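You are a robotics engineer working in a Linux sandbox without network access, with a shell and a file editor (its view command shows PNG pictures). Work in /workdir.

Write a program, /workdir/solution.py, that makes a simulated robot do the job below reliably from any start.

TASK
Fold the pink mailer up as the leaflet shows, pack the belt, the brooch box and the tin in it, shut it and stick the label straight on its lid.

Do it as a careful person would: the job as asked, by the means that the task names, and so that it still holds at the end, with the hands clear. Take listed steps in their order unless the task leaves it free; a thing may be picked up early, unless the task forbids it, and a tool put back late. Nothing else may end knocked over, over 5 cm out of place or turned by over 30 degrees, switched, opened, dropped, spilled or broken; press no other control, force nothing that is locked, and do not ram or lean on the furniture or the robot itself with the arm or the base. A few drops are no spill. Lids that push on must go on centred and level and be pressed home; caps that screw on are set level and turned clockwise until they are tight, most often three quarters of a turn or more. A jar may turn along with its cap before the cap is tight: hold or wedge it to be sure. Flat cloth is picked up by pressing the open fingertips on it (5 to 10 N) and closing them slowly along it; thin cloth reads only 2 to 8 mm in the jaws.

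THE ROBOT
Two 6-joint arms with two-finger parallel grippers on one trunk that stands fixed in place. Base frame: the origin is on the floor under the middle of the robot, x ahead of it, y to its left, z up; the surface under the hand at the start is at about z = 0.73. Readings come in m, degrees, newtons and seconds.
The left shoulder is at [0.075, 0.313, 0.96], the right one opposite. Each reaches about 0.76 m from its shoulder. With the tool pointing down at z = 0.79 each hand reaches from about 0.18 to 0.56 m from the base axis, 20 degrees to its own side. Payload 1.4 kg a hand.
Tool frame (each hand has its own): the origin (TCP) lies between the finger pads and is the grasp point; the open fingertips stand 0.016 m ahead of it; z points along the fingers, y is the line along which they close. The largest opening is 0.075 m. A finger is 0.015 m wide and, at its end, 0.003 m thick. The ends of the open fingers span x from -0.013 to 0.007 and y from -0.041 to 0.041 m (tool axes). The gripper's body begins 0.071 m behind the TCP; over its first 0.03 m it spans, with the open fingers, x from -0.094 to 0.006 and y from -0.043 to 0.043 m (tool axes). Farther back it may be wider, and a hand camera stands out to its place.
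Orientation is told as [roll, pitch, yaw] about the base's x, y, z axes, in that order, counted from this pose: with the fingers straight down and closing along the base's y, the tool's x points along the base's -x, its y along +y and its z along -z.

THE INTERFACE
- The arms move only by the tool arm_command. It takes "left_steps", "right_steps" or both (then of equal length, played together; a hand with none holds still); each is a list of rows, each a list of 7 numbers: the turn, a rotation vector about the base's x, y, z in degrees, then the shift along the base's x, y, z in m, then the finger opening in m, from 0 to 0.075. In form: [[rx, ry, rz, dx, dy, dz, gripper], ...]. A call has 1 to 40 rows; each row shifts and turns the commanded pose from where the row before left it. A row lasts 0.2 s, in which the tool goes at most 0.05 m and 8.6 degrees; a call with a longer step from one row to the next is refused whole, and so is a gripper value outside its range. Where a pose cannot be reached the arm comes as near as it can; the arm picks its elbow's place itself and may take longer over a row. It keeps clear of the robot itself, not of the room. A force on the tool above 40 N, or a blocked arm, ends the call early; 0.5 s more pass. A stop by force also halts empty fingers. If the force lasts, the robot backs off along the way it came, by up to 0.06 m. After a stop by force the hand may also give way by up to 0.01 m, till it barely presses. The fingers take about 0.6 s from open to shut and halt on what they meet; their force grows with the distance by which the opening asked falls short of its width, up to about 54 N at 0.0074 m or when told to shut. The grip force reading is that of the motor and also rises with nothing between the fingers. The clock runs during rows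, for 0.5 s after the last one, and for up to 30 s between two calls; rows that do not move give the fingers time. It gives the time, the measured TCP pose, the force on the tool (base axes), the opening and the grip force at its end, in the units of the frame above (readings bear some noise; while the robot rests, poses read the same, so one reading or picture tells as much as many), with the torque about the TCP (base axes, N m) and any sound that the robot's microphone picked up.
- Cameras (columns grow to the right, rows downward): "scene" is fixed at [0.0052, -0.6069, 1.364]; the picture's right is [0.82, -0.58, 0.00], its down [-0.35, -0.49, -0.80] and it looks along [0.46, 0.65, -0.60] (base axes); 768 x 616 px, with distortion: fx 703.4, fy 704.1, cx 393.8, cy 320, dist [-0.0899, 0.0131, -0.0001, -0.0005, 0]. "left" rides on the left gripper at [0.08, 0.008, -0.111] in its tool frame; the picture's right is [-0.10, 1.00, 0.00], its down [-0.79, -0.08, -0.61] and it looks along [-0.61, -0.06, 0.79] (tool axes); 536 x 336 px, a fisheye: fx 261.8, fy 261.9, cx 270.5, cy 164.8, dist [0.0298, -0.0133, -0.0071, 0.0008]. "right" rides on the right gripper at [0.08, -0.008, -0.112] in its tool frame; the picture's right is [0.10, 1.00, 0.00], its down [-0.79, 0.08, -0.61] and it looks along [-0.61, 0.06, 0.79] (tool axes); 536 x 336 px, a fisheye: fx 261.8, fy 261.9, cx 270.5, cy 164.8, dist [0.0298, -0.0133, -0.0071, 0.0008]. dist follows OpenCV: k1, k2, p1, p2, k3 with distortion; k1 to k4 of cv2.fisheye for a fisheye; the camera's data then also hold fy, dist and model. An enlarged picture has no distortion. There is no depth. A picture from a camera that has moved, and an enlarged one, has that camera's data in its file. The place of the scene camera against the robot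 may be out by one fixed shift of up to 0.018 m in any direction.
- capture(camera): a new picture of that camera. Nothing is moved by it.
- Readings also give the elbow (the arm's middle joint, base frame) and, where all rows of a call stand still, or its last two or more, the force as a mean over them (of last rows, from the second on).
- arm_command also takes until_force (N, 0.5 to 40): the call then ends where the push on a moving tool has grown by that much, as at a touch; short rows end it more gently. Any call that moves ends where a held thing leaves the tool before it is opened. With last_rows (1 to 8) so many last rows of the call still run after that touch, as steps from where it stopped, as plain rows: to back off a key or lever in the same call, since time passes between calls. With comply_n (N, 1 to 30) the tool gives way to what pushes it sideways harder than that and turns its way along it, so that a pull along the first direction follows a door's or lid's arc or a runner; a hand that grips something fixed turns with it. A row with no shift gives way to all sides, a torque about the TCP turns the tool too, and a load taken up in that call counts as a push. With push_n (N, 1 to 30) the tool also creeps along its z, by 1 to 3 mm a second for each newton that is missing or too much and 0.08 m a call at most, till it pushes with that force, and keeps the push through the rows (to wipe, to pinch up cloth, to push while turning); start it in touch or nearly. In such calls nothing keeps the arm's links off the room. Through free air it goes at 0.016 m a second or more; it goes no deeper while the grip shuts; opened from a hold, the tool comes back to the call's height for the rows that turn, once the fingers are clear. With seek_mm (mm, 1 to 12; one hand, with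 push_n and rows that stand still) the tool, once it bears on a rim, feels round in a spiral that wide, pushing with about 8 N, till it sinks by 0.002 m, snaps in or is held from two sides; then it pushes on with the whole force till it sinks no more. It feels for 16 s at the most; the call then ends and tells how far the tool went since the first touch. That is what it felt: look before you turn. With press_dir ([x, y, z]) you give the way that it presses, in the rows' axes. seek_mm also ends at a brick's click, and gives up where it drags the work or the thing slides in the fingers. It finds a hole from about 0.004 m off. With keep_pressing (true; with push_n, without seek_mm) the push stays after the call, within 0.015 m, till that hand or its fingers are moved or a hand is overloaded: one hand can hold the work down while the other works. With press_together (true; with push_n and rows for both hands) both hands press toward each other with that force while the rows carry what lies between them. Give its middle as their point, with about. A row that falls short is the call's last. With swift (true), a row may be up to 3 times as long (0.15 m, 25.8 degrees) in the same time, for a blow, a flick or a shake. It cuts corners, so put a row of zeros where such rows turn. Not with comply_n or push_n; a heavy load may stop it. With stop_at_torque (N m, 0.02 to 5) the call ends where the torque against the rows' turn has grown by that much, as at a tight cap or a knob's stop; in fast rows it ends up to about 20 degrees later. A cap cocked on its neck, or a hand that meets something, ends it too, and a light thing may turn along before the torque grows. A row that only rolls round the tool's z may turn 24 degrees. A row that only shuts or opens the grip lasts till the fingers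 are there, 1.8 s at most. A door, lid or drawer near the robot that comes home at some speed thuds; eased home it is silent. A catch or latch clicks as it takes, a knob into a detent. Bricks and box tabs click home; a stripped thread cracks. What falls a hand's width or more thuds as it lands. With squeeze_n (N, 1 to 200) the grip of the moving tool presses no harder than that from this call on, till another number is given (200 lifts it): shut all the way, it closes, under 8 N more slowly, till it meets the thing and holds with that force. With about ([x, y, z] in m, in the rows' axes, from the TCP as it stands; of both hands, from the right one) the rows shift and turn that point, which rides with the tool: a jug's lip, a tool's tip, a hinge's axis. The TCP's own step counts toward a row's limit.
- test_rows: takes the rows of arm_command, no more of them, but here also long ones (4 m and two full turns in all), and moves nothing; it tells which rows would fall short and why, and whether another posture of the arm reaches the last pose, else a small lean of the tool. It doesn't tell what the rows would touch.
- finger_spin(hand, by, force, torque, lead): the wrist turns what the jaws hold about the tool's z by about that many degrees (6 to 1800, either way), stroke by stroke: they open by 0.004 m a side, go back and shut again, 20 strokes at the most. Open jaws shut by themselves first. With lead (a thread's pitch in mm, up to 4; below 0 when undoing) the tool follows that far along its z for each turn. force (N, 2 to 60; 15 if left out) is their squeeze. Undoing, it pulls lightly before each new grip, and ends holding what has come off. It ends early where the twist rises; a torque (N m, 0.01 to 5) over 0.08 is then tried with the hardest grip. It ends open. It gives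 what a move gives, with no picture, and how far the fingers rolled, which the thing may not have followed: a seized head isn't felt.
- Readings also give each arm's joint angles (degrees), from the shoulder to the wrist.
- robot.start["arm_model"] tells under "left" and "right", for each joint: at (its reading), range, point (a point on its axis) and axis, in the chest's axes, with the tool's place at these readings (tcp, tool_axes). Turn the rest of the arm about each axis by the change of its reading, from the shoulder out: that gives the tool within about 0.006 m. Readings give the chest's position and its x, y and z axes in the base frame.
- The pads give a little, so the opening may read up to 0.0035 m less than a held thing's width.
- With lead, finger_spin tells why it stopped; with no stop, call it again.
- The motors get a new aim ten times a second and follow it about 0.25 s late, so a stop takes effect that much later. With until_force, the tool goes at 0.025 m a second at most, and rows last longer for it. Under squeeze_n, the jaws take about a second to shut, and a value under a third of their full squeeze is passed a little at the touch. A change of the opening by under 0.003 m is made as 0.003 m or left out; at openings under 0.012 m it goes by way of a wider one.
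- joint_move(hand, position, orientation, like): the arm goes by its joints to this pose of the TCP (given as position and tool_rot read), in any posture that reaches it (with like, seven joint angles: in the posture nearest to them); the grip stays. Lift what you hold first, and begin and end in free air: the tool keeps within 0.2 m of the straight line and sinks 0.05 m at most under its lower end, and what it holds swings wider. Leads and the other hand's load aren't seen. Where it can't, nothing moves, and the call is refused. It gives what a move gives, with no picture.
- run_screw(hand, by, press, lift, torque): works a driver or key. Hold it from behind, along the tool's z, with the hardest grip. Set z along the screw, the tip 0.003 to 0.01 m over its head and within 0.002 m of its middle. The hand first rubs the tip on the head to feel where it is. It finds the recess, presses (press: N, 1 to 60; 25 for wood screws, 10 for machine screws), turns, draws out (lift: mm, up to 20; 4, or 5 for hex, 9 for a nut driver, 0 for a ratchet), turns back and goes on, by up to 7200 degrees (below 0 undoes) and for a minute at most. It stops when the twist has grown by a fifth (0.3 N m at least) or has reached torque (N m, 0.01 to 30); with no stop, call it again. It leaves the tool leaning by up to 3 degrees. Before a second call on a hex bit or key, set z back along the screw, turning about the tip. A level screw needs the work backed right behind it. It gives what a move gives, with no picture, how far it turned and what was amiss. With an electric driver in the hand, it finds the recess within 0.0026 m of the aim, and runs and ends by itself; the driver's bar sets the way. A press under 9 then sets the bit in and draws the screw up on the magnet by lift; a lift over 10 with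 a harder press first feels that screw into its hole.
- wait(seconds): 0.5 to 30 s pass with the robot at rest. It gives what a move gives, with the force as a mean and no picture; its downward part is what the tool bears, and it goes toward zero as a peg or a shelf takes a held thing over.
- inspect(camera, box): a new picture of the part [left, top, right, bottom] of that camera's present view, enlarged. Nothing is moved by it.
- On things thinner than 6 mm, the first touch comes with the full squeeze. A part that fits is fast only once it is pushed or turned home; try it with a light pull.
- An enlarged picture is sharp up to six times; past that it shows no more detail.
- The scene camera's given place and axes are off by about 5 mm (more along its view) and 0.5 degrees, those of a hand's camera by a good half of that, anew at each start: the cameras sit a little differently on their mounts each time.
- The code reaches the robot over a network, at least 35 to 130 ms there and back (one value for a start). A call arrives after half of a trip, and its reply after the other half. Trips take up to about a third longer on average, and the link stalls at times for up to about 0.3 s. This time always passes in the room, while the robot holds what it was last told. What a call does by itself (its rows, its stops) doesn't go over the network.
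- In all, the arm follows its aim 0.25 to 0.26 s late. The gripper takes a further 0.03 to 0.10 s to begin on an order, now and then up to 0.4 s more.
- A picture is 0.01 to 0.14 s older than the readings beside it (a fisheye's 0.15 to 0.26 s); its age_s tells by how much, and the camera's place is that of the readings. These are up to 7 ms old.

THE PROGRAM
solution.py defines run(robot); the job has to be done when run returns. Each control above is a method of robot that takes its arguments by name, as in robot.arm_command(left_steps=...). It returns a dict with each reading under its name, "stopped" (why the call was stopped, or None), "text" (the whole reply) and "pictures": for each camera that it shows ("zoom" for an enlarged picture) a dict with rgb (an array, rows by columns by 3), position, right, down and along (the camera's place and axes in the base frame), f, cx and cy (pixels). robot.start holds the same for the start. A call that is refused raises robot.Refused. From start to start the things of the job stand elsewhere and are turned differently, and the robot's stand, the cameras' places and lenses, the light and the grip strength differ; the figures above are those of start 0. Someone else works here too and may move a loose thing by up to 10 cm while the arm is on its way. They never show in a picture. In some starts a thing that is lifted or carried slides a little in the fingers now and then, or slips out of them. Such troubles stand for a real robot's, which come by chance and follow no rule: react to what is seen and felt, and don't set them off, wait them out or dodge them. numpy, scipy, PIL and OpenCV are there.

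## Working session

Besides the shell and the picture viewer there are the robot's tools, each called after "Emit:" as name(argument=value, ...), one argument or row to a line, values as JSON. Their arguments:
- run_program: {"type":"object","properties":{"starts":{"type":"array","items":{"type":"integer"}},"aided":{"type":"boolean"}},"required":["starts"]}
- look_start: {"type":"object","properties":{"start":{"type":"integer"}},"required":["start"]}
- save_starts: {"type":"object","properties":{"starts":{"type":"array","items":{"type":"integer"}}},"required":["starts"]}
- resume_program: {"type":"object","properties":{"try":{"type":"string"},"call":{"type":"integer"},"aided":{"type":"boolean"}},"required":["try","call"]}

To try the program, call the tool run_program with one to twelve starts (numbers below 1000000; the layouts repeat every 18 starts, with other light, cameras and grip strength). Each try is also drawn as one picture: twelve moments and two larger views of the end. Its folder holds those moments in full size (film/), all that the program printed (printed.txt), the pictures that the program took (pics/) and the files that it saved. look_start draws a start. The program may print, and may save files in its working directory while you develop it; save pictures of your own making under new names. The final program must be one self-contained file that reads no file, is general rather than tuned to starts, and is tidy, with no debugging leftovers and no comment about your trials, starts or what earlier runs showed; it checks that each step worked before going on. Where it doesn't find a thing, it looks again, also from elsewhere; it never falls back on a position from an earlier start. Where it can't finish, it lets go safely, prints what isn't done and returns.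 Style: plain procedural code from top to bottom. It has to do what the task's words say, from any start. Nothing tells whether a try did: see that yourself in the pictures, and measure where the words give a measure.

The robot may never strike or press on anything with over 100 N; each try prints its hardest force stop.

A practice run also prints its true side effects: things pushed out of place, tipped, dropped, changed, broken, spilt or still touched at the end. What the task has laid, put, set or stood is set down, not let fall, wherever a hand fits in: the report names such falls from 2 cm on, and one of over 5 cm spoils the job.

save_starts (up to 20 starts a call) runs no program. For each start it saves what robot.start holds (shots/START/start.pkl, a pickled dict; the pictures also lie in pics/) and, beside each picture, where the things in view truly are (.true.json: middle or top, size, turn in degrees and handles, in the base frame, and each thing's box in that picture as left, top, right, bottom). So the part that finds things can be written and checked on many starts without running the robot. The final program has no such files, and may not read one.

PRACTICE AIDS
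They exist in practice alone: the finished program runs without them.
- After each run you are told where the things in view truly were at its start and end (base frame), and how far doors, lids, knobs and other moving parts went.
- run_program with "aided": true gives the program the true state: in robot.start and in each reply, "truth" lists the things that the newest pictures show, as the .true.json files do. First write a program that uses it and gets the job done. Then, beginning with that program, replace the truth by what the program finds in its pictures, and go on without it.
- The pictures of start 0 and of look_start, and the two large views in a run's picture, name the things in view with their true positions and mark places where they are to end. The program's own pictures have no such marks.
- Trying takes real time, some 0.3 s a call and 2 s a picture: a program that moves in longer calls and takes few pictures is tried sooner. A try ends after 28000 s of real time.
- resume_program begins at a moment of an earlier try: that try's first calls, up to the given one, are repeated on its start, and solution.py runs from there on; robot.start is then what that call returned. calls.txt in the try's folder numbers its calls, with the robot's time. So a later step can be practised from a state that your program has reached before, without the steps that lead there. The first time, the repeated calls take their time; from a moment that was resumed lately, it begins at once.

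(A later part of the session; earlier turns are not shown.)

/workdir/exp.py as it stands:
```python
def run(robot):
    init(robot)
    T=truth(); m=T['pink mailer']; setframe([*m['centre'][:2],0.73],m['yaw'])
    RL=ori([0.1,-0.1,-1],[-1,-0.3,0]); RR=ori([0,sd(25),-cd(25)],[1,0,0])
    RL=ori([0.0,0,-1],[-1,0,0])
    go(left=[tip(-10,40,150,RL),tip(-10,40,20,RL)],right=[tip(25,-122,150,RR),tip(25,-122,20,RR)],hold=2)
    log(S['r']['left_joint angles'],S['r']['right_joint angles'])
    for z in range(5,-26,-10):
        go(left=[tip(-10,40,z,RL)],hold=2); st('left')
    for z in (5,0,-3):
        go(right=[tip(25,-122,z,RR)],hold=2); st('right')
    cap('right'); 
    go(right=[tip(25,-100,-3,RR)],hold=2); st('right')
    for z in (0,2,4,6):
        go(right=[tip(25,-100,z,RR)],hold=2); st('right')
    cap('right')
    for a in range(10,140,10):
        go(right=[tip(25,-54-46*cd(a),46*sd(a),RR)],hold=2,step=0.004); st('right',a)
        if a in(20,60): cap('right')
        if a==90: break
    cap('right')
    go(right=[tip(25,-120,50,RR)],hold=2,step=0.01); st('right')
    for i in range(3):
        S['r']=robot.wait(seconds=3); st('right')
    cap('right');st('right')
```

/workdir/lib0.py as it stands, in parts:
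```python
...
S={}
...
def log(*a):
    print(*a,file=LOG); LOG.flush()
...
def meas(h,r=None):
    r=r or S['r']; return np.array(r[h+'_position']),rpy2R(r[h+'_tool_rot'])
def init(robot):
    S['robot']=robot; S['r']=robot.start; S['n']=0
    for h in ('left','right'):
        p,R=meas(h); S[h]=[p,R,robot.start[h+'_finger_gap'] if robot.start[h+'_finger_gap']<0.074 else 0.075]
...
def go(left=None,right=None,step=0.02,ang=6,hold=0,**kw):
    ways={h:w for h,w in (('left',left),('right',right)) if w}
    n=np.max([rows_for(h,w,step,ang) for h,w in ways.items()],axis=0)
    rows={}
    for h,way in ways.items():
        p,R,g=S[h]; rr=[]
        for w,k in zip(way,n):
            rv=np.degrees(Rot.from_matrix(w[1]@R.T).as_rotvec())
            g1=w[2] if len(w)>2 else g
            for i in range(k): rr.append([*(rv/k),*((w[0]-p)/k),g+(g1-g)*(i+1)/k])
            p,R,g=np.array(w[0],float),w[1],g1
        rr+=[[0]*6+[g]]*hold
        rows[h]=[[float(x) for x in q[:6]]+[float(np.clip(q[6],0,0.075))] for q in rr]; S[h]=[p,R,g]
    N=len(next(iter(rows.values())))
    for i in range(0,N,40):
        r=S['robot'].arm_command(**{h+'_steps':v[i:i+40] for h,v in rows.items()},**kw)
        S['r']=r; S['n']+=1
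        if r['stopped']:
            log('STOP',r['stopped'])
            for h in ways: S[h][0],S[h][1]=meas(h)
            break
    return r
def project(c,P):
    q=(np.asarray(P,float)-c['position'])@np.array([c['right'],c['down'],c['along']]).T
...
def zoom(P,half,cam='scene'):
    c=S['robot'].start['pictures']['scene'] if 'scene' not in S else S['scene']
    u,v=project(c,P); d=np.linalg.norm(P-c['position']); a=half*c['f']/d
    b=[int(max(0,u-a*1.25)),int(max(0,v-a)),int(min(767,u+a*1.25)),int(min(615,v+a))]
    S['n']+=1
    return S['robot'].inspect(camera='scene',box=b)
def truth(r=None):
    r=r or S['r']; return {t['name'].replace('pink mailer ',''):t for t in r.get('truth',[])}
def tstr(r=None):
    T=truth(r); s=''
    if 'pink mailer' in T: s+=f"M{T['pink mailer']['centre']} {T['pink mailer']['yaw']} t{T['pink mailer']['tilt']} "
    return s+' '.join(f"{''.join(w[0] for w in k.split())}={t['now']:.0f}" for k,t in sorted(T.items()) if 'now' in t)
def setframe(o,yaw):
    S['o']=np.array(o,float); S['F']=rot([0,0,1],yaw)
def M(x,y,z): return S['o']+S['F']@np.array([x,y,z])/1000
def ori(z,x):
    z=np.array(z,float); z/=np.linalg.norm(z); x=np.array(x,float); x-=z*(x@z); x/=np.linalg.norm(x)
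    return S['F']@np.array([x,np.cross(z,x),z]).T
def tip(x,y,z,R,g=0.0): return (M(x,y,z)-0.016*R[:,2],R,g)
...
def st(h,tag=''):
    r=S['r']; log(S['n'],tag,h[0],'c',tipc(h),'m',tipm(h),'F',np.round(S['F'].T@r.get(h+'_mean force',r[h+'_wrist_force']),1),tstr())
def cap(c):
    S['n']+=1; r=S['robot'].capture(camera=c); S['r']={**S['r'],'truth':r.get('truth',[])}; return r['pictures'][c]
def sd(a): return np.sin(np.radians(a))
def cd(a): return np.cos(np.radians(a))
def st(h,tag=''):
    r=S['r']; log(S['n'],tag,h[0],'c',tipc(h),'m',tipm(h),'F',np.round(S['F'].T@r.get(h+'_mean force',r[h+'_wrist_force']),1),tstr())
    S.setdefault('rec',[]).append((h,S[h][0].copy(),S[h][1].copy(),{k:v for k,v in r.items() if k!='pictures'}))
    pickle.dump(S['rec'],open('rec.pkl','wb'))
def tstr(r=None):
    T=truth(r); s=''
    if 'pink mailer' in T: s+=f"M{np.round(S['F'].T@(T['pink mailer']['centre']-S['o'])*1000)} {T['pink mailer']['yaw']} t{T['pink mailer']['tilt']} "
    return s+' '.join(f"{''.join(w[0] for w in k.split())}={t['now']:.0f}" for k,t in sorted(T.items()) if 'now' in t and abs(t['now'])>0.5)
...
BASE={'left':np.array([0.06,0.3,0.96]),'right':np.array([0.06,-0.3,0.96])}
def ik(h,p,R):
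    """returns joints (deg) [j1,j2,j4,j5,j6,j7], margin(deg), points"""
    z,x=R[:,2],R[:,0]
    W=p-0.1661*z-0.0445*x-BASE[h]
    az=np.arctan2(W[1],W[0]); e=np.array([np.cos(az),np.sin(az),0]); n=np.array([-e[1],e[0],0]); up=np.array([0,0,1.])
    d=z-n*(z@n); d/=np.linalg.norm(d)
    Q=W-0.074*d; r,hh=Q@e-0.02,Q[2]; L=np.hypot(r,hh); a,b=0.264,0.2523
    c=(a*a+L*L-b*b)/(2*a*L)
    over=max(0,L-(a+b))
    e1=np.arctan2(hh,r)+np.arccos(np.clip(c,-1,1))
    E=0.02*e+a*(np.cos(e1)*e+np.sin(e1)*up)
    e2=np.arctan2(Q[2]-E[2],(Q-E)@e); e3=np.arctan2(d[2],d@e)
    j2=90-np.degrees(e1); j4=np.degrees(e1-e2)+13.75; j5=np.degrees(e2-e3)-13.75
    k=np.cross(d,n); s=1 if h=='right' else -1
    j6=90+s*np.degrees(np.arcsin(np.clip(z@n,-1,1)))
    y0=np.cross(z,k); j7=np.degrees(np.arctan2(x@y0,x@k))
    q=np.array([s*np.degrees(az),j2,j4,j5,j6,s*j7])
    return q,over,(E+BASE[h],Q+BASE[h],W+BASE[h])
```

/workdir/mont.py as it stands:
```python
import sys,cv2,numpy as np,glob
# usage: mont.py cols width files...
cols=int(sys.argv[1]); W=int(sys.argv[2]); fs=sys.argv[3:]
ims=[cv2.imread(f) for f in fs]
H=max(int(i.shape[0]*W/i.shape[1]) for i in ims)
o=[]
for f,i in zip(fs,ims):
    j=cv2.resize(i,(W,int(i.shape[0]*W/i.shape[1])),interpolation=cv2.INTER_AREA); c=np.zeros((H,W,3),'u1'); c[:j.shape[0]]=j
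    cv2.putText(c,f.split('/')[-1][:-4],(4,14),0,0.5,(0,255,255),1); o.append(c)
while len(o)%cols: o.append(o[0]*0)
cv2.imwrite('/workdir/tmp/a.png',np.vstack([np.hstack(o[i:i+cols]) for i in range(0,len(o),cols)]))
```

View /workdir/tmp/a.png

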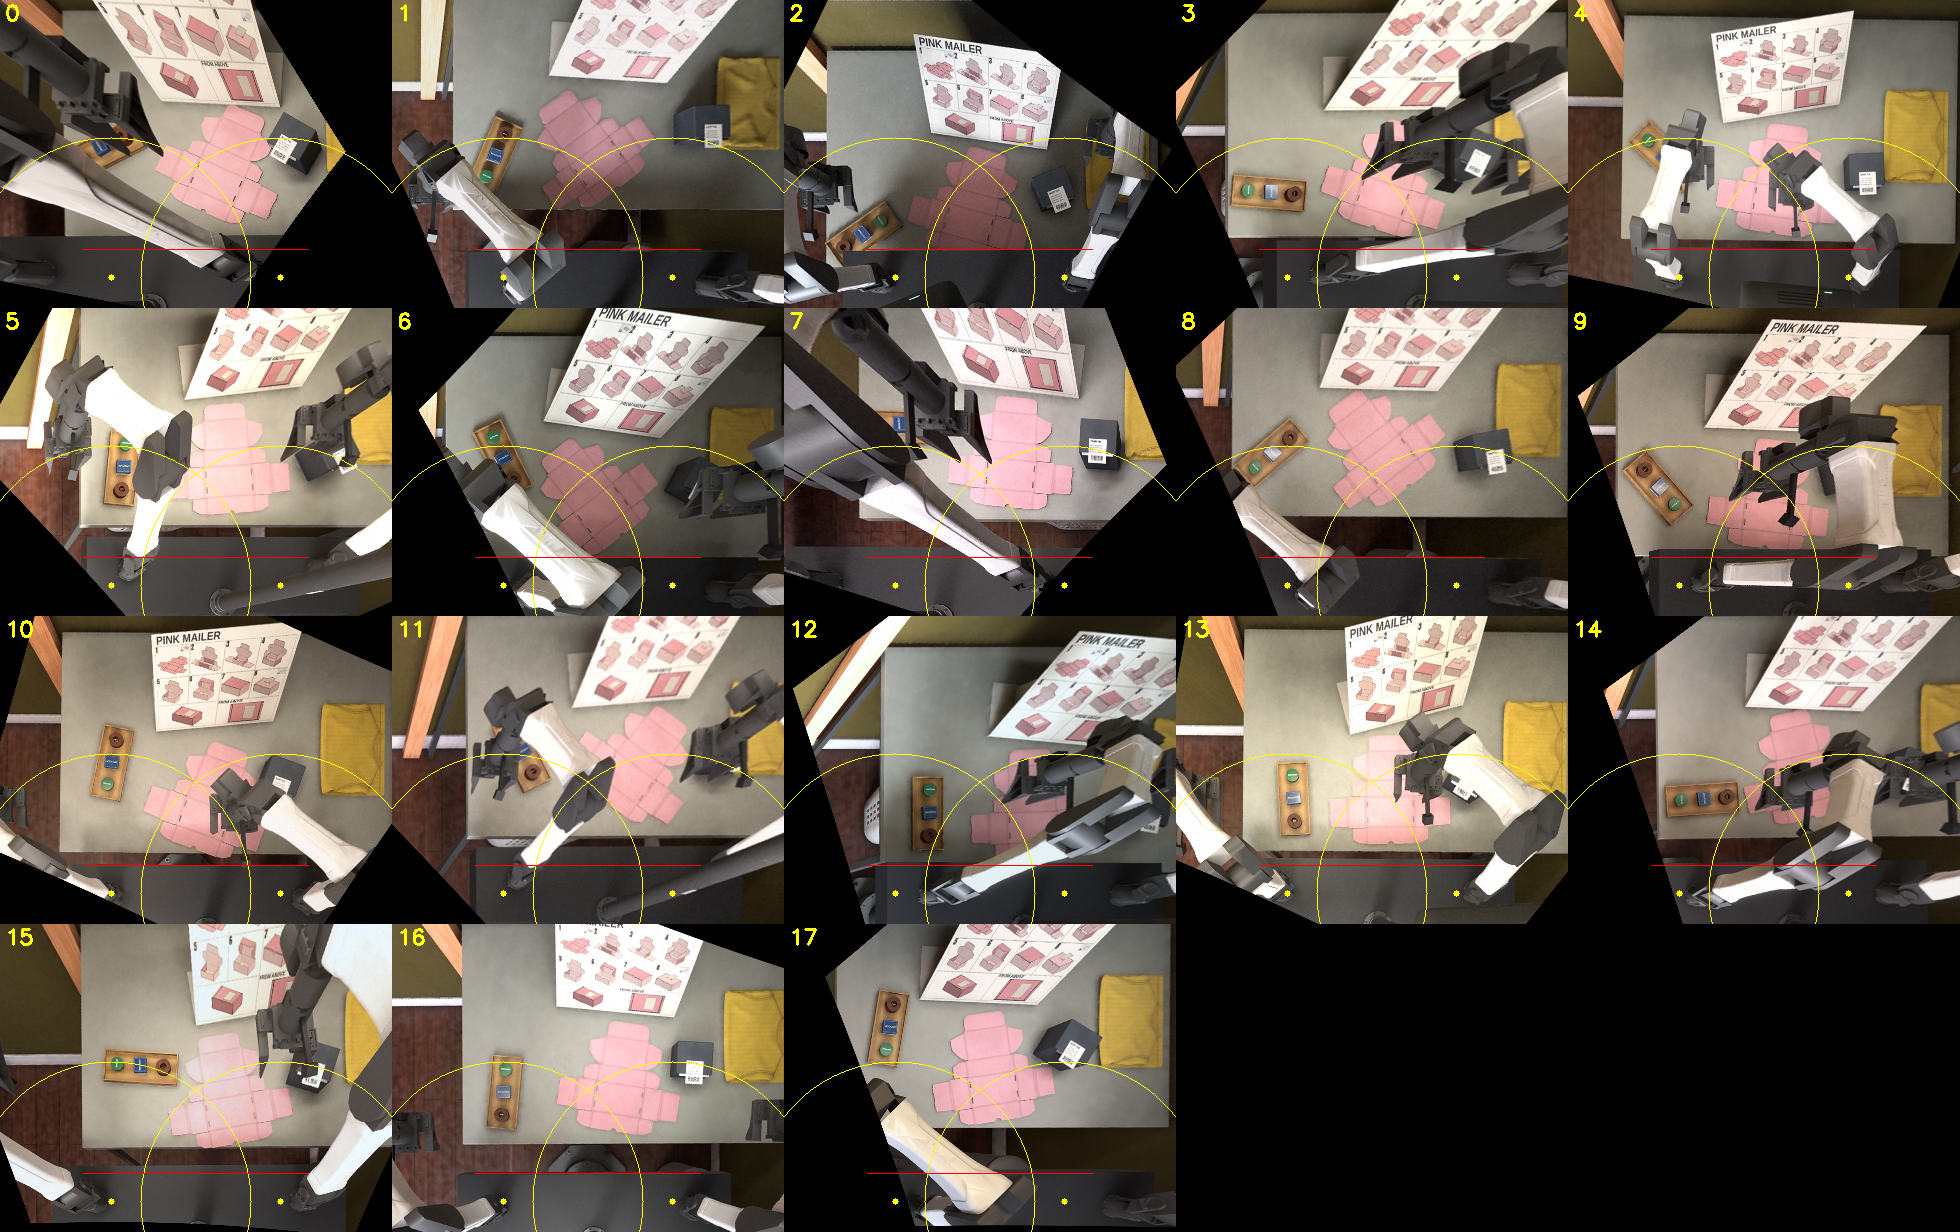

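```bash
cd /workdir
python3 - <<'E'
s=open('lib0.py').read()
s=s.replace("j6=90+s*np","j6=90-s*np").replace("np.arctan2(x@y0,x@k)","np.arctan2(-x@y0,-x@k)")
s+='''
LO=np.array([-148,-88,6,-88,2,-118]);HI=np.array([173,118,175,88,178,118])
def margin(h,p,R):
    q,o,_=ik(h,p,R)
    return -o*1000 if o>0 else min((q-LO).min(),(HI-q).min(),q[2]-13.75)
'''
s=s.replace("    ways={h:w for h,w in (('left',left),('right',right)) if w}\n","""    ways={h:w for h,w in (('left',left),('right',right)) if w}
    for h,way in ways.items():
        for w in way:
            if margin(h,w[0],w[1])<2: log('REACH',h,w[0].round(3),ik(h,w[0],w[1])[0].round())
""")
s=s.replace("            break\n    return r","            break\n    for h in ways:\n        if np.linalg.norm(meas(h)[0]-S[h][0])>0.035: log('FAR',h,meas(h)[0],S[h][0].round(3))\n    return r")
open('lib0.py','w').write(s)
s=open('exp.py').read()
s=s.replace("RL=ori([0.0,0,-1],[-1,0,0])","RL=ori([0.45,0.1,-1],[-1,-0.5,0])").replace("-10,40,150","-10,40,80").replace("25,-122,150","25,-122,80")
open('exp.py','w').write(s)
E
cat > dry.py <<'E'
# dry run of solution.py with an ideal robot: prints REACH warnings
import sys,os,pickle,json,glob,numpy as np
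os.chdir('/workdir/tmp'); src=open('/workdir/solution.py').read(); G={}; exec(src,G)
n=sys.argv[1]; d=pickle.load(open(f'/workdir/shots/{n}/start.pkl','rb'))
d['truth']=[t for f in glob.glob(f'/workdir/shots/{n}/pics/*.true.json') for t in json.load(open(f))['things']]
class Rb:
    start=d
    def rep(s):
        r=dict(d); r['pictures']={**d['pictures'],'zoom':d['pictures']['scene']}
        for h in ('left','right'):
            p,R,g=G['S'][h]; r[h+'_position']=list(p); r[h+'_tool_rot']=G['Rot'].from_matrix(R@G['DOWN']).as_euler('xyz',degrees=True)
        return r
    def __getattr__(s,k): return lambda **kw: s.rep()
G['run'](Rb())
print(''.join(l for l in open('log.txt') if 'REACH' in l)[:1500] or 'ok')
E
cat lib0.py exp.py > solution.py; python3 dry.py 16
```

```text
ok
```

Emit:
run_program(
  starts=[16],
  aided=true,
)

```text
start 16: the program ran to its end; ended at 49 s after 32 calls; force stops 0; side effects: order box is still touched; picture: runs/007_start16/film.png
truly, at the start (base frame, m): pink mailer middle [0.414, -0.095, 0.731], turned -99.0 degrees; belt middle [0.361, 0.319, 0.744], turned -96.0 degrees; pink mailer inside top [0.418, -0.096, 0.733], turned -99.0 degrees; brooch box middle [0.44, 0.311, 0.744], turned -92.0 degrees; tin middle [0.52, 0.304, 0.744], turned -96.0 degrees; label middle [0.493, -0.339, 0.805], turned -94.0 degrees; pink mailer right inner wall middle [0.384, -0.279, 0.731], turned to 0.0 degrees (shut 90.0, open 0.0); order tray middle [0.44, 0.311, 0.736], turned -96.0 degrees; pink mailer right wall top middle [0.389, -0.246, 0.731], turned to 0.0 degrees (shut 90.0, open 0.0); label feeder middle [0.538, -0.342, 0.767], turned -94.0 degrees; pink mailer right front ear middle [0.314, -0.189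, 0.731], turned to -0.0 degrees (shut 90.0, open 0.0); pink mailer right outer wall middle [0.395, -0.213, 0.731], turned to -0.0 degrees (shut 90.0, open 0.0); pink mailer right back ear middle [0.478, -0.216, 0.731], turned to 0.0 degrees (shut 90.0, open 0.0)
truly, at the end (base frame, m): pink mailer middle [0.422, -0.103, 0.731], turned -96.0 degrees; belt middle [0.361, 0.319, 0.744], turned -96.0 degrees; pink mailer inside top [0.425, -0.103, 0.733], turned -96.0 degrees; brooch box middle [0.44, 0.311, 0.744], turned -92.0 degrees; tin middle [0.52, 0.304, 0.744], turned -96.0 degrees; label middle [0.493, -0.339, 0.805], turned -94.0 degrees; pink mailer back wall middle [0.506, -0.112, 0.731], turned to 0.0 degrees (shut 90.0, open 0.0); pink mailer front wall middle [0.338, -0.093, 0.732], turned to 0.0 degrees (shut 90.0, open 0.0); pink mailer left back ear middle [0.516, -0.004, 0.732], turned to 0.0 degrees (shut 90.0, open 0.0); pink mailer left outer wall middle [0.435, 0.015, 0.731], turned to 0.0 degrees (shut 90.0, open 0.0); pink mailer right front ear middle [0.327, -0.201, 0.732], turned to -0.0 degrees (shut 90.0, open 0.0); pink mailer left wall top middle [0.439, 0.049, 0.732], turned to -0.0 degrees (shut 90.0, open 0.0); pink mailer lid middle [0.588, -0.122, 0.732], turned to -0.0 degrees (shut 90.0, open 0.0); pink mailer left front ear middle [0.351, 0.015, 0.732], turned to 0.0 degrees (shut 90.0, open 0.0); pink mailer left lid wing middle [0.599, -0.023, 0.732], turned to 0.0 degrees (shut 90.0, open 0.0); pink mailer right back ear middle [0.492, -0.22, 0.732], turned to 0.1 degrees (shut 90.0, open 0.0)
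truly, parts that move: pink mailer right inner wall turns from 90 (shut) to 0 (open) degrees: 0 at the start, 0 to 0 on the way, 0 at the end; pink mailer right wall top turns from 90 (shut) to 0 (open) degrees: 0 at the start, 0 to 0 on the way, 0 at the end; pink mailer right front ear turns from 90 (shut) to 0 (open) degrees: -0 at the start, -0 to -0 on the way, -0 at the end; pink mailer right outer wall turns from 90 (shut) to 0 (open) degrees: -0 at the start, -0 to -0 on the way, 0 at the end; pink mailer right back ear turns from 90 (shut) to 0 (open) degrees: 0 at the start, 0 to 0.1 on the way, 0.1 at the end; pink mailer front wall turns from 90 (shut) to 0 (open) degrees: 0 at the start, 0 to 0 on the way, 0 at the end; pink mailer back wall turns from 90 (shut) to 0 (open) degrees: -0 at the start, -0 to -0 on the way, 0 at the end; pink mailer left back ear turns from 90 (shut) to 0 (open) degrees: 0 at the start, 0 to 0 on the way, 0 at the end
```

```bash
cd /workdir; d=$(ls -d runs/* | tail -1); cat $d/log.txt; python3 mont.py 3 400 $(ls $d/pics/*.png | grep -v 000_)
```

```text
[41.1, 67.6, 0.0, 48.2, 45.7, 72.9, -27.0] [57.8, 27.4, 0.0, 130.7, 11.6, 112.9, -24.9]
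2  l c [-10.  40.   5.] m [-10.4  40.1  12.4] F [-1.5 -1.5  2.9] M[0. 0. 1.] -99.0 t0 
3  l c [-10.  40.  -5.] m [-9.9 40.5 11.5] F [-2.2 -4.1  4.8] M[1. 0. 1.] -99.0 t0 
4  l c [-10.  40. -15.] m [-9.3 40.3 10.9] F [-1.8 -2.3  8. ] M[1. 0. 1.] -99.0 t0 
FAR left [ 0.4566 -0.0877  0.7546] [ 0.455 -0.085  0.72 ]
5  l c [-10.  40. -25.] m [-7.1 42.6 10.2] F [-4.9 -6.6 10.1] M[2. 2. 1.] -99.0 t0 
6  r c [  25. -122.    5.] m [  23.4 -120.4    5.6] F [-1.2 -0.3  0.7] M[3. 2. 1.] -99.0 t0 
7  r c [  25. -122.    0.] m [  23.1 -120.5    1.5] F [0.6 0.1 1.6] M[3. 2. 1.] -99.0 t0 
8  r c [  25. -122.   -3.] m [  23.3 -120.4    0.1] F [ 0.1 -1.2  4.3] M[3. 2. 1.] -99.0 t0 
10  r c [  25. -100.   -3.] m [  24.  -118.    -0.2] F [  0.4 -10.5  10.1] M[3. 2. 1.] -99.0 t0 
11  r c [  25. -100.    0.] m [  24.1 -117.7    0. ] F [-1.6 -8.1  7.5] M[3. 2. 1.] -99.0 t0 
12  r c [  25. -100.    2.] m [  25.8 -108.7    0.2] F [-0.9 -2.3  1.4] M[6. 8. 1.] -97.0 t0 
13  r c [  25. -100.    4.] m [  25.6 -108.4    0.4] F [-0.3 -1.6  0.9] M[6. 8. 1.] -97.0 t0 
14  r c [  25. -100.    6.] m [  25.6 -108.3    0.5] F [-0.4 -1.5 -0.5] M[6. 8. 1.] -97.0 t0 
16 10 r c [ 25.  -99.3   8. ] m [  27.3 -107.6    1. ] F [ 0.1 -1.5 -1.2] M[6. 8. 1.] -96.0 t0 
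17 20 r c [ 25.  -97.2  15.7] m [  25.3 -100.9   10.4] F [-0.  -0.3 -1.9] M[7. 8. 1.] -96.0 t0 
19 30 r c [ 25.  -93.8  23. ] m [ 25.2 -96.6  18.2] F [-0.7  0.2 -1.3] M[7. 8. 1.] -96.0 t0 
20 40 r c [ 25.  -89.2  29.6] m [ 24.3 -91.8  24.4] F [-0.1 -0.3 -1.4] M[7. 8. 1.] -96.0 t0 
21 50 r c [ 25.  -83.6  35.2] m [ 25.8 -85.3  30.6] F [-0.1 -0.4 -1.5] M[7. 8. 1.] -96.0 t0 
22 60 r c [ 25.  -77.   39.8] m [ 26. -78.  35.] F [-0.1 -0.6 -1.3] M[7. 8. 1.] -96.0 t0 
24 70 r c [ 25.  -69.7  43.2] m [ 26.  -69.5  40.2] F [-1.   0.  -0.9] M[7. 8. 1.] -96.0 t0 
25 80 r c [ 25.  -62.   45.3] m [ 25.5 -60.9  43.5] F [ 1.1 -0.6 -0. ] M[7. 8. 1.] -96.0 t0 
26 90 r c [ 25. -54.  46.] m [ 24.  -51.2  45.6] F [ 1.3 -1.2  0.7] M[7. 8. 1.] -96.0 t0 
28  r c [  25. -120.   50.] m [  23.6 -117.4   46.9] F [-1.4  1.1 -1.3] M[7. 8. 1.] -96.0 t0 
28  r c [  25. -120.   50.] m [  23.7 -117.5   46.9] F [-0.7  0.6 -0.7] M[7. 8. 1.] -96.0 t0 
28  r c [  25. -120.   50.] m [  23.7 -117.6   47. ] F [-0.8  0.6 -0.6] M[7. 8. 1.] -96.0 t0 
28  r c [  25. -120.   50.] m [  23.7 -117.6   47. ] F [-0.7  0.5 -0.5] M[7. 9. 1.] -96.0 t0 
29  r c [  25. -120.   50.] m [  23.7 -117.6   47. ] F [-0.7  0.5 -0.5] M[7. 9. 1.] -96.0 t0 
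```

View /workdir/tmp/a.png

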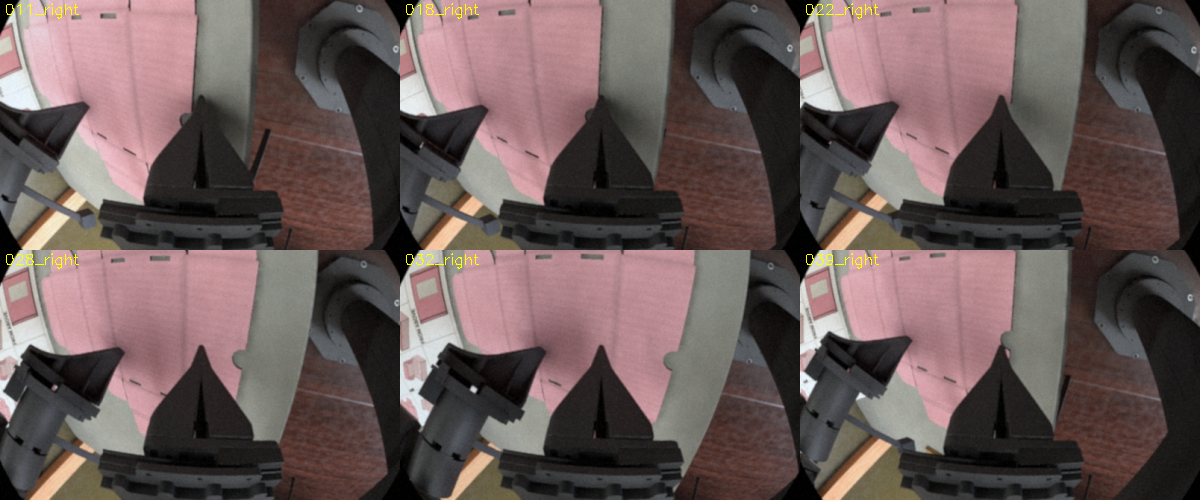

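```bash
cd /workdir; cat >> lib0.py <<'E'
def fk(h,q):
    """q deg as ik(); returns p,R, joint axes, joint points"""
    s=1 if h=='right' else -1
    az=np.radians(s*q[0]); e=np.array([np.cos(az),np.sin(az),0]); n=np.array([-e[1],e[0],0]); up=np.array([0,0,1.])
    u=lambda a: cd(a)*e+sd(a)*up
    e1=90-q[1]; e2=e1-(q[2]-13.75); e3=e2-(q[3]+13.75)
    P2=BASE[h]+0.02*e; E=P2+0.264*u(e1); Q=E+0.2523*u(e2); d=u(e3); W=Q+0.074*d
    k=np.cross(d,n); b=s*(90-q[4]); z=cd(b)*d+sd(b)*n
    x=-(cd(s*q[5])*k+sd(s*q[5])*np.cross(z,k))
    R=np.array([x,np.cross(z,x),z]).T
    return W+0.1661*z+0.0445*x,R,np.array([s*up,n,n,n,-s*k,s*z]),np.array([BASE[h],P2,E,Q,W,W])
def jac(h,q,at=None):
    p,R,A,P=fk(h,q)
    return np.vstack([np.cross(A,(p if at is None else at)-P).T,A.T])
E
cat > tmp/f.py <<'E'
import os,glob; os.chdir('/workdir/tmp')
exec(open('/workdir/lib0.py').read())
rec=pickle.load(open(glob.glob(f'/workdir/runs/007*/rec.pkl')[0],'rb'))
D=[];T=[]
for h,p,R,r in rec:
    qc=ik(h,p,R)[0]; qm=ik(h,*meas(h,r))[0]
    J=jac(h,qm); tau=-J.T@np.r_[r.get(h+'_mean force',r[h+'_wrist_force']),r[h+'_wrist_torque']]
    if len(D)<14: print(h[0],(qc-qm).round(2),tau.round(2))
    D.append(np.radians(qc-qm));T.append(tau)
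D=np.array(D);T=np.array(T)
print((D*T).sum(0)/(D*D).sum(0))
print(fk(h,qc)[0]-p, np.abs(fk(h,qc)[1]-R).max())
for i in range(6):
    q2=qc.copy();q2[i]+=0.01; print(((fk(h,q2)[0]-fk(h,qc)[0])/np.radians(0.01)-jac(h,qc)[:3,i]).round(3),end='')
E
python3 tmp/f.py
```

```text
l [-0.01  1.6  -1.55  0.51 -0.16 -0.13] [ 0.17  1.13  0.21 -0.39  0.01 -0.03]
l [-0.01  2.45 -1.16 -0.61 -0.15 -0.25] [-0.34  1.53 -0.1  -1.01  0.21 -0.15]
l [-0.08  3.39 -0.87 -1.82 -0.17 -0.32] [ 0.04  3.53  1.28 -0.52  0.2  -0.1 ]
l [ 0.02  3.78  0.38 -3.14  0.32 -0.36] [ 0.07  3.59  0.34 -1.68  0.23 -0.22]
r [ 0.19 -0.03  0.34 -0.04  0.   -0.13] [-0.22  0.4   0.53  0.23  0.03 -0.05]
r [ 0.15  0.12  0.44 -0.31 -0.   -0.17] [ 0.14  0.31 -0.02 -0.13 -0.19  0.04]
r [ 0.18  0.49  0.37 -0.6   0.   -0.14] [-0.22  1.02  0.29 -0.15 -0.16  0.01]
r [-1.74  1.37  0.13 -3.95  2.4  -1.09] [-2.41  1.76 -0.75 -1.09  0.63 -0.25]
r [-1.68  0.79  0.13 -3.35  2.41 -1.03] [-2.23  1.63  0.13 -0.46  0.65 -0.18]
r [-0.27  0.31  0.02 -1.62  1.96 -0.71] [-0.7   0.33  0.09 -0.05  0.31 -0.09]
r [-0.26 -0.06 -0.07 -1.02  1.92 -0.69] [-0.46  0.1  -0.13 -0.15  0.28 -0.04]
r [-0.24 -0.45 -0.08 -0.62  1.92 -0.67] [-0.43 -0.22 -0.22 -0.08  0.33 -0.08]
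r [-0.14 -0.74 -0.12 -0.61  1.87 -0.45] [-0.33 -0.46 -0.46 -0.14  0.36 -0.1 ]
r [-0.03 -0.72 -0.1   0.3   1.   -0.25] [-0.07 -0.52 -0.3  -0.    0.23 -0.08]
[64.63962409 47.22810173 -3.45972557 16.31141058 12.2608579   9.53092544]
[ 0. -0. -0.] 4.440892098500626e-16
[-0. -0.  0.][-0. -0.  0.][-0. -0.  0.][-0. -0.  0.][-0.  0.  0.][0. 0. 0.]
```

```bash
cd /workdir; cat >> lib0.py <<'E'
K=np.array([75,70,70,20,12,10.])
def load(h,w,F):
    """command that makes the tip at pose w push with F (mailer axes)"""
    q=ik(h,w[0],w[1])[0]; J=jac(h,q,w[0]+0.016*w[1][:,2])[:3]
    p,R,_,_=fk(h,q+np.degrees(J.T@(S['F']@np.array(F,float))/K))
    return (p,R,*w[2:])
def here(h): return (*meas(h),S[h][2])
E
cat > exp.py <<'E'
def run(robot):
    init(robot)
    T=truth(); m=T['pink mailer']; setframe([*m['centre'][:2],0.73],m['yaw'])
    RL=ori([0.45,0.1,-1],[-1,-0.5,0]); RR=ori([0,sd(25),-cd(25)],[1,0,0])
    go(left=[tip(10,30,80,RL),tip(10,30,20,RL)],right=[tip(25,-122,80,RR),tip(25,-122,20,RR)],hold=2)
    go(left=[tip(10,30,3,RL)],hold=2); st('left')
    w=here('left')
    for f in (5,10,20):
        go(left=[load('left',w,[0,0,-f])],hold=2); st('left')
    for z in (5,-1):
        go(right=[tip(25,-120,z,RR)],hold=2); st('right')
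    cap('right'); 
    N=6
    go(right=[load('right',tip(25,-116,0,RR),[0,N,0])],hold=2); st('right')
    for a in (2,4,6,8,12,16,20,30,40):
        r=60+2
        go(right=[load('right',tip(25,-54-r*cd(a),r*sd(a),RR),[0,N*cd(a),-N*sd(a)])],hold=2,step=0.004); st('right',a)
        if a in(6,20): cap('right')
    for a in (50,70,90):
        go(right=[tip(25,-54-50*cd(a),50*sd(a),RR)],hold=2,step=0.004); st('right',a)
    cap('right')
    go(right=[tip(25,-120,50,RR)],hold=2,step=0.01); st('right')
    for i in range(2):
        S['r']=robot.wait(seconds=5); st('right')
    cap('right');st('right')
E
cat lib0.py exp.py > solution.py; python3 dry.py 16
```

```text
ok
```

Emit:
run_program(
  starts=[16],
  aided=true,
)

```text
start 16: the program ran to its end; ended at 44 s after 28 calls; force stops 0; side effects: order box is still touched; picture: runs/008_start16/film.png
truly, at the start (base frame, m): pink mailer middle [0.414, -0.095, 0.731], turned -99.0 degrees; belt middle [0.361, 0.319, 0.744], turned -96.0 degrees; pink mailer inside top [0.418, -0.096, 0.733], turned -99.0 degrees; brooch box middle [0.44, 0.311, 0.744], turned -92.0 degrees; tin middle [0.52, 0.304, 0.744], turned -96.0 degrees; label middle [0.493, -0.339, 0.805], turned -94.0 degrees; pink mailer right inner wall middle [0.384, -0.279, 0.731], turned to 0.0 degrees (shut 90.0, open 0.0); order tray middle [0.44, 0.311, 0.736], turned -96.0 degrees; pink mailer right wall top middle [0.389, -0.246, 0.731], turned to 0.0 degrees (shut 90.0, open 0.0); label feeder middle [0.538, -0.342, 0.767], turned -94.0 degrees; pink mailer right front ear middle [0.314, -0.189, 0.731], turned to -0.0 degrees (shut 90.0, open 0.0); pink mailer right outer wall middle [0.395, -0.213, 0.731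], turned to -0.0 degrees (shut 90.0, open 0.0); pink mailer right back ear middle [0.478, -0.216, 0.731], turned to 0.0 degrees (shut 90.0, open 0.0)
truly, at the end (base frame, m): pink mailer middle [0.414, -0.095, 0.731], turned -99.0 degrees; belt middle [0.361, 0.319, 0.744], turned -96.0 degrees; pink mailer inside top [0.418, -0.096, 0.733], turned -99.0 degrees; brooch box middle [0.44, 0.311, 0.744], turned -92.0 degrees; tin middle [0.52, 0.304, 0.744], turned -96.0 degrees; label middle [0.493, -0.339, 0.805], turned -94.0 degrees; pink mailer back wall middle [0.497, -0.109, 0.731], turned to 0.0 degrees (shut 90.0, open 0.0); pink mailer front wall middle [0.331, -0.082, 0.731], turned to -0.0 degrees (shut 90.0, open 0.0); pink mailer left back ear middle [0.513, -0.001, 0.732], turned to 0.0 degrees (shut 90.0, open 0.0); pink mailer left outer wall middle [0.433, 0.022, 0.731], turned to 0.0 degrees (shut 90.0, open 0.0); pink mailer right front ear middle [0.314, -0.19, 0.732], turned to -0.0 degrees (shut 90.0, open 0.0); pink mailer right back ear middle [0.479, -0.216, 0.732], turned to 0.0 degrees (shut 90.0, open 0.0); pink mailer lid middle [0.579, -0.122, 0.732], turned to -0.0 degrees (shut 90.0, open 0.0); pink mailer left wall top middle [0.438, 0.056, 0.732], turned to -0.0 degrees (shut 90.0, open 0.0); pink mailer right outer wall middle [0.395, -0.213, 0.731], turned to 0.0 degrees (shut 90.0, open 0.0); pink mailer left front ear middle [0.349, 0.025, 0.732], turned to 0.0 degrees (shut 90.0, open 0.0)
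truly, parts that move: pink mailer right inner wall turns from 90 (shut) to 0 (open) degrees: 0 at the start, 0 to 0 on the way, 0 at the end; pink mailer right wall top turns from 90 (shut) to 0 (open) degrees: 0 at the start, 0 to 0 on the way, 0 at the end; pink mailer right front ear turns from 90 (shut) to 0 (open) degrees: -0 at the start, -0 to -0 on the way, -0 at the end; pink mailer right outer wall turns from 90 (shut) to 0 (open) degrees: -0 at the start, -0 to -0 on the way, 0 at the end; pink mailer right back ear turns from 90 (shut) to 0 (open) degrees: 0 at the start, 0 to 0 on the way, 0 at the end; pink mailer front wall turns from 90 (shut) to 0 (open) degrees: 0 at the start, 0 to 0 on the way, -0 at the end; pink mailer back wall turns from 90 (shut) to 0 (open) degrees: -0 at the start, -0 to -0 on the way, 0 at the end; pink mailer left back ear turns from 90 (shut) to 0 (open) degrees: 0 at the start, 0 to 0 on the way, 0 at the end
```

```bash
cd /workdir; d=$(ls -d runs/* | tail -1); cat $d/log.txt; python3 mont.py 3 400 $(ls $d/pics/*.png | grep -v 000_)
```

```text
2  l c [10. 30.  3.] m [ 8.7 34.6 13. ] F [0.7 1.3 3. ] M[0. 0. 1.] -99.0 t0 
3  l c [ -3.5  21.1 -14.3] m [ 7.8 34.5 11.6] F [2.3 3.3 5.9] M[0. 0. 1.] -99.0 t0 
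FAR left [ 0.4454 -0.1021  0.754 ] [ 0.424 -0.075  0.705]
4  l c [-16.4   6.4 -40.2] m [ 8.6 33.4  9.4] F [ 0.3  0.8 12.4] M[0. 0. 1.] -99.0 t0 
FAR left [ 0.4429 -0.1011  0.7495] [ 0.397 -0.044  0.658]
5  l c [-44.6 -26.2 -87.5] m [ 7.9 30.7  4.9] F [ 0.7  1.  21.9] M[0. 0. 1.] -99.0 t0 
6  r c [  25. -120.    5.] m [  23.6 -119.7    5.4] F [ 0.5 -0.6  1.7] M[0. 0. 1.] -99.0 t0 
7  r c [  25. -120.   -1.] m [  23.7 -119.3    0.2] F [-0.1 -1.1  3. ] M[0. 0. 1.] -99.0 t0 
9  r c [ 20.5 -94.7  11.8] m [  27.3 -115.6    1.1] F [ 1.4 -7.1  0.1] M[0. 0. 1.] -99.0 t0 
10 2 r c [ 20.7 -95.1  13.5] m [  27.4 -115.6    1.2] F [-0.3 -4.7 -1.3] M[0. 0. 1.] -99.0 t0 
11 4 r c [ 21.  -95.4  15.2] m [  30.8 -115.6    1.5] F [-0.2 -5.2 -1.8] M[0. 0. 1.] -99.0 t0 
12 6 r c [ 21.3 -95.6  16.9] m [  27.2 -100.9    9.8] F [-0.2 -0.2 -2. ] M[0. 0. 1.] -99.0 t0 
14 8 r c [ 21.5 -95.9  18.5] m [ 22.8 -98.5  13.1] F [-0.8 -0.2 -1.6] M[0. 0. 1.] -99.0 t0 
15 12 r c [ 22.1 -96.1  21.7] m [ 23.  -98.2  17.7] F [ 0.1 -0.2 -0.9] M[0. 0. 1.] -99.0 t0 
16 16 r c [ 22.7 -96.2  24.8] m [ 23.4 -98.   21.5] F [-0.1  0.  -1.6] M[0. 0. 1.] -99.0 t0 
17 20 r c [ 23.2 -96.   27.8] m [ 24.4 -96.2  24.3] F [ 0.9 -0.4 -1.5] M[0. 0. 1.] -99.0 t0 
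19 30 r c [ 24.7 -94.8  34.5] m [ 24.3 -95.2  27.4] F [-0.  -1.2 -1.4] M[0. 0. 1.] -99.0 t0 
20 40 r c [ 26.1 -92.4  40.1] m [ 24.3 -95.2  27.4] F [-0.3 -0.7 -1.1] M[0. 0. 1.] -99.0 t0 
21 50 r c [ 25.  -86.1  38.3] m [ 24.3 -95.2  27.5] F [-0.4 -1.2 -1.5] M[0. 0. 1.] -99.0 t0 
22 70 r c [ 25.  -71.1  47. ] m [ 24.3 -95.2  27.5] F [ 0.3 -0.1 -0.7] M[0. 0. 1.] -99.0 t0 
FAR right [ 0.3088 -0.1028  0.7716] [ 0.35  -0.11   0.795]
23 90 r c [ 25. -54.  50.] m [ 24.3 -95.1  27.5] F [-0.4  0.6 -0.7] M[0. 0. 1.] -99.0 t0 
FAR right [ 0.2459 -0.091   0.7717] [ 0.285 -0.1    0.795]
25  r c [  25. -120.   50.] m [  22.4 -159.2   27.5] F [-0.5  0.6 -0.8] M[0. 0. 1.] -99.0 t0 
25  r c [  25. -120.   50.] m [  22.6 -159.3   27.5] F [-0.6  0.4 -0.5] M[0. 0. 1.] -99.0 t0 
25  r c [  25. -120.   50.] m [  22.6 -159.4   27.6] F [-0.6  0.4 -0.6] M[0. 0. 1.] -99.0 t0 
26  r c [  25. -120.   50.] m [  22.6 -159.4   27.6] F [-0.6  0.4 -0.6] M[0. 0. 1.] -99.0 t0 
```

View /workdir/tmp/a.png

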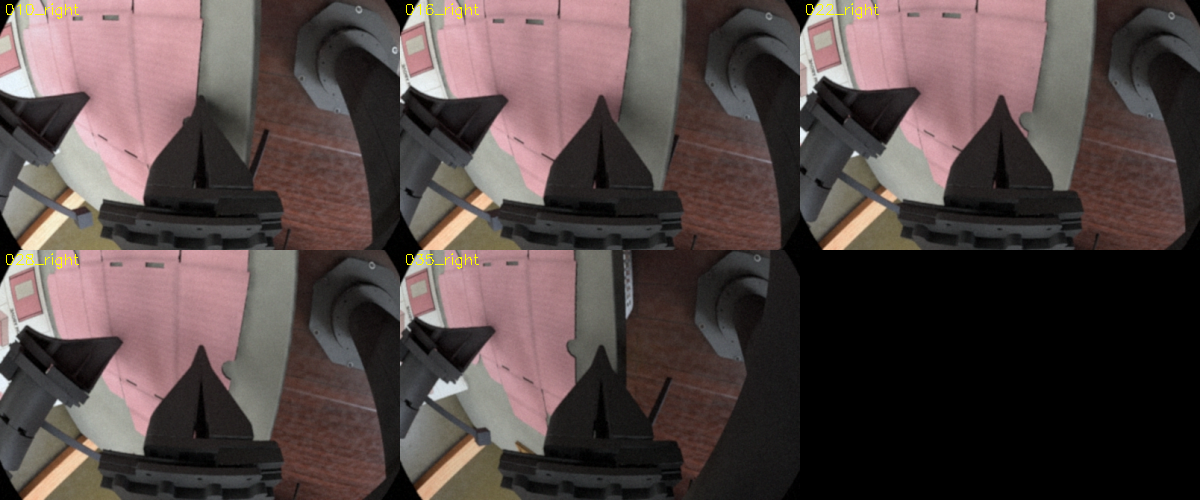

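```bash
cd /workdir
cat >> lib0.py <<'E'
def pad(x,y,z,R,g,side):
    return (M(x,y,z)-0.016*R[:,2]-side*g/2*R[:,1],R,g)
def padm(h,side):
    p,R=meas(h); return np.round(S['F'].T@(p+0.016*R[:,2]+side*S['r'][h+'_finger_gap']/2*R[:,1]-S['o'])*1000,1)
def load(h,w,F,side=0):
    q=ik(h,w[0],w[1])[0]; J=jac(h,q,w[0]+0.016*w[1][:,2]+side*w[2]/2*w[1][:,1])[:3]
    p,R,_,_=fk(h,q+np.degrees(J.T@(S['F']@np.array(F,float))/K))
    return (p,R,*w[2:])
def sp(h,side,tag=''):
    r=S['r']; log(S['n'],tag,h[0],padm(h,side),'F',np.round(S['F'].T@r.get(h+'_mean force',r[h+'_wrist_force']),1),tstr())
E
cat > exp.py <<'E'
def run(robot):
    init(robot)
    T=truth(); m=T['pink mailer']; setframe([*m['centre'][:2],0.73],m['yaw'])
    RL=ori([0.45,-0.1,-1],[-1,-0.5,0]); g=0.05
    RR=ori([0,sd(15),-cd(15)],[1,0,0])
    go(left=[tip(0,70,80,RL),tip(0,70,20,RL)],right=[pad(45,-122,80,RR,g,1),pad(45,-122,20,RR,g,1)],hold=2)
    go(left=[tip(0,70,5,RL)],hold=2); st('left')
    w=here('left')
    go(left=[load('left',w,[0,-2,-14])],hold=2); st('left')
    cap('right'); 
    for tilt,N in ((12,4),(25,4),(40,4)):
        RR=ori([0,sd(tilt),-cd(tilt)],[1,0,0])
        go(right=[pad(25,-120,10,RR,g,1)],hold=1)
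        go(right=[pad(25,-120,-1,RR,g,1)],hold=2); sp('right',1,tilt)
        z0=padm('right',1)[2]
        go(right=[load('right',pad(25,-116,z0,RR,g,1),[0,N,-1],1)],hold=2); sp('right',1)
        cap('right')
        for a in (2,4,6,9,12,16,20):
            r=61
            go(right=[load('right',pad(25,-54-r*cd(a),z0+r*sd(a),RR,g,1),[0,N*cd(a),-N*sd(a)],1)],hold=2,step=0.004); sp('right',1,a)
        cap('right')
        if truth()['front wall']['now']>5: break
        go(right=[pad(25,-120,25,RR,g,1)],hold=1)
E
cat lib0.py exp.py > solution.py; python3 dry.py 16 2>&1 | tail -3
```

```text
    ~~~~~~~~^^^^^^
  File "<string>", line 176, in run
KeyError: 'front wall'
```

Emit:
run_program(
  starts=[16],
  aided=true,
)

```text
start 16: the program ran to its end; ended at 55 s after 43 calls; force stops 0; side effects: none; picture: runs/009_start16/film.png
truly, at the start (base frame, m): pink mailer middle [0.414, -0.095, 0.731], turned -99.0 degrees; belt middle [0.361, 0.319, 0.744], turned -96.0 degrees; pink mailer inside top [0.418, -0.096, 0.733], turned -99.0 degrees; brooch box middle [0.44, 0.311, 0.744], turned -92.0 degrees; tin middle [0.52, 0.304, 0.744], turned -96.0 degrees; label middle [0.493, -0.339, 0.805], turned -94.0 degrees; pink mailer right inner wall middle [0.384, -0.279, 0.731], turned to 0.0 degrees (shut 90.0, open 0.0); order tray middle [0.44, 0.311, 0.736], turned -96.0 degrees; pink mailer right wall top middle [0.389, -0.246, 0.731], turned to 0.0 degrees (shut 90.0, open 0.0); label feeder middle [0.538, -0.342, 0.767], turned -94.0 degrees; pink mailer right front ear middle [0.314, -0.189, 0.731], turned to -0.0 degrees (shut 90.0, open 0.0); pink mailer right outer wall middle [0.395, -0.213, 0.731], turned to -0.0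 degrees (shut 90.0, open 0.0); pink mailer right back ear middle [0.478, -0.216, 0.731], turned to 0.0 degrees (shut 90.0, open 0.0)
truly, at the end (base frame, m): pink mailer middle [0.414, -0.095, 0.731], turned -99.0 degrees; belt middle [0.361, 0.319, 0.744], turned -96.0 degrees; pink mailer inside top [0.418, -0.096, 0.733], turned -99.0 degrees; brooch box middle [0.44, 0.311, 0.744], turned -92.0 degrees; tin middle [0.52, 0.304, 0.744], turned -96.0 degrees; label middle [0.493, -0.339, 0.805], turned -94.0 degrees; pink mailer left inner wall middle [0.443, 0.089, 0.731], turned to 0.0 degrees (shut 90.0, open 0.0); pink mailer left wall top middle [0.438, 0.056, 0.731], turned to 0.0 degrees (shut 90.0, open 0.0); pink mailer left outer wall middle [0.432, 0.022, 0.731], turned to -0.0 degrees (shut 90.0, open 0.0); pink mailer left front ear middle [0.349, 0.025, 0.731], turned to -0.0 degrees (shut 90.0, open 0.0); pink mailer right front ear middle [0.314, -0.189, 0.731], turned to -0.0 degrees (shut 90.0, open 0.0); pink mailer front wall middle [0.33, -0.082, 0.731], turned to 0.0 degrees (shut 90.0, open 0.0); pink mailer right outer wall middle [0.395, -0.213, 0.731], turned to -0.0 degrees (shut 90.0, open 0.0); pink mailer left back ear middle [0.513, -0.001, 0.731], turned to 0.0 degrees (shut 90.0, open 0.0); pink mailer right wall top middle [0.389, -0.246, 0.731], turned to 0.0 degrees (shut 90.0, open 0.0); pink mailer right inner wall middle [0.384, -0.279, 0.731], turned to 0.0 degrees (shut 90.0, open 0.0)
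truly, parts that move: pink mailer right inner wall turns from 90 (shut) to 0 (open) degrees: 0 at the start, 0 to 0 on the way, 0 at the end; pink mailer right wall top turns from 90 (shut) to 0 (open) degrees: 0 at the start, 0 to 0 on the way, 0 at the end; pink mailer right front ear turns from 90 (shut) to 0 (open) degrees: -0 at the start, -0 to -0 on the way, -0 at the end; pink mailer right outer wall turns from 90 (shut) to 0 (open) degrees: -0 at the start, -0 to -0 on the way, -0 at the end; pink mailer right back ear turns from 90 (shut) to 0 (open) degrees: 0 at the start, 0 to 0 on the way, 0 at the end; pink mailer left outer wall turns from 90 (shut) to 0 (open) degrees: -0 at the start, -0 to -0 on the way, -0 at the end; pink mailer left back ear turns from 90 (shut) to 0 (open) degrees: 0 at the start, 0 to 0 on the way, 0 at the end; pink mailer left wall top turns from 90 (shut) to 0 (open) degrees: 0 at the start, 0 to 0 on the way, 0 at the end
```

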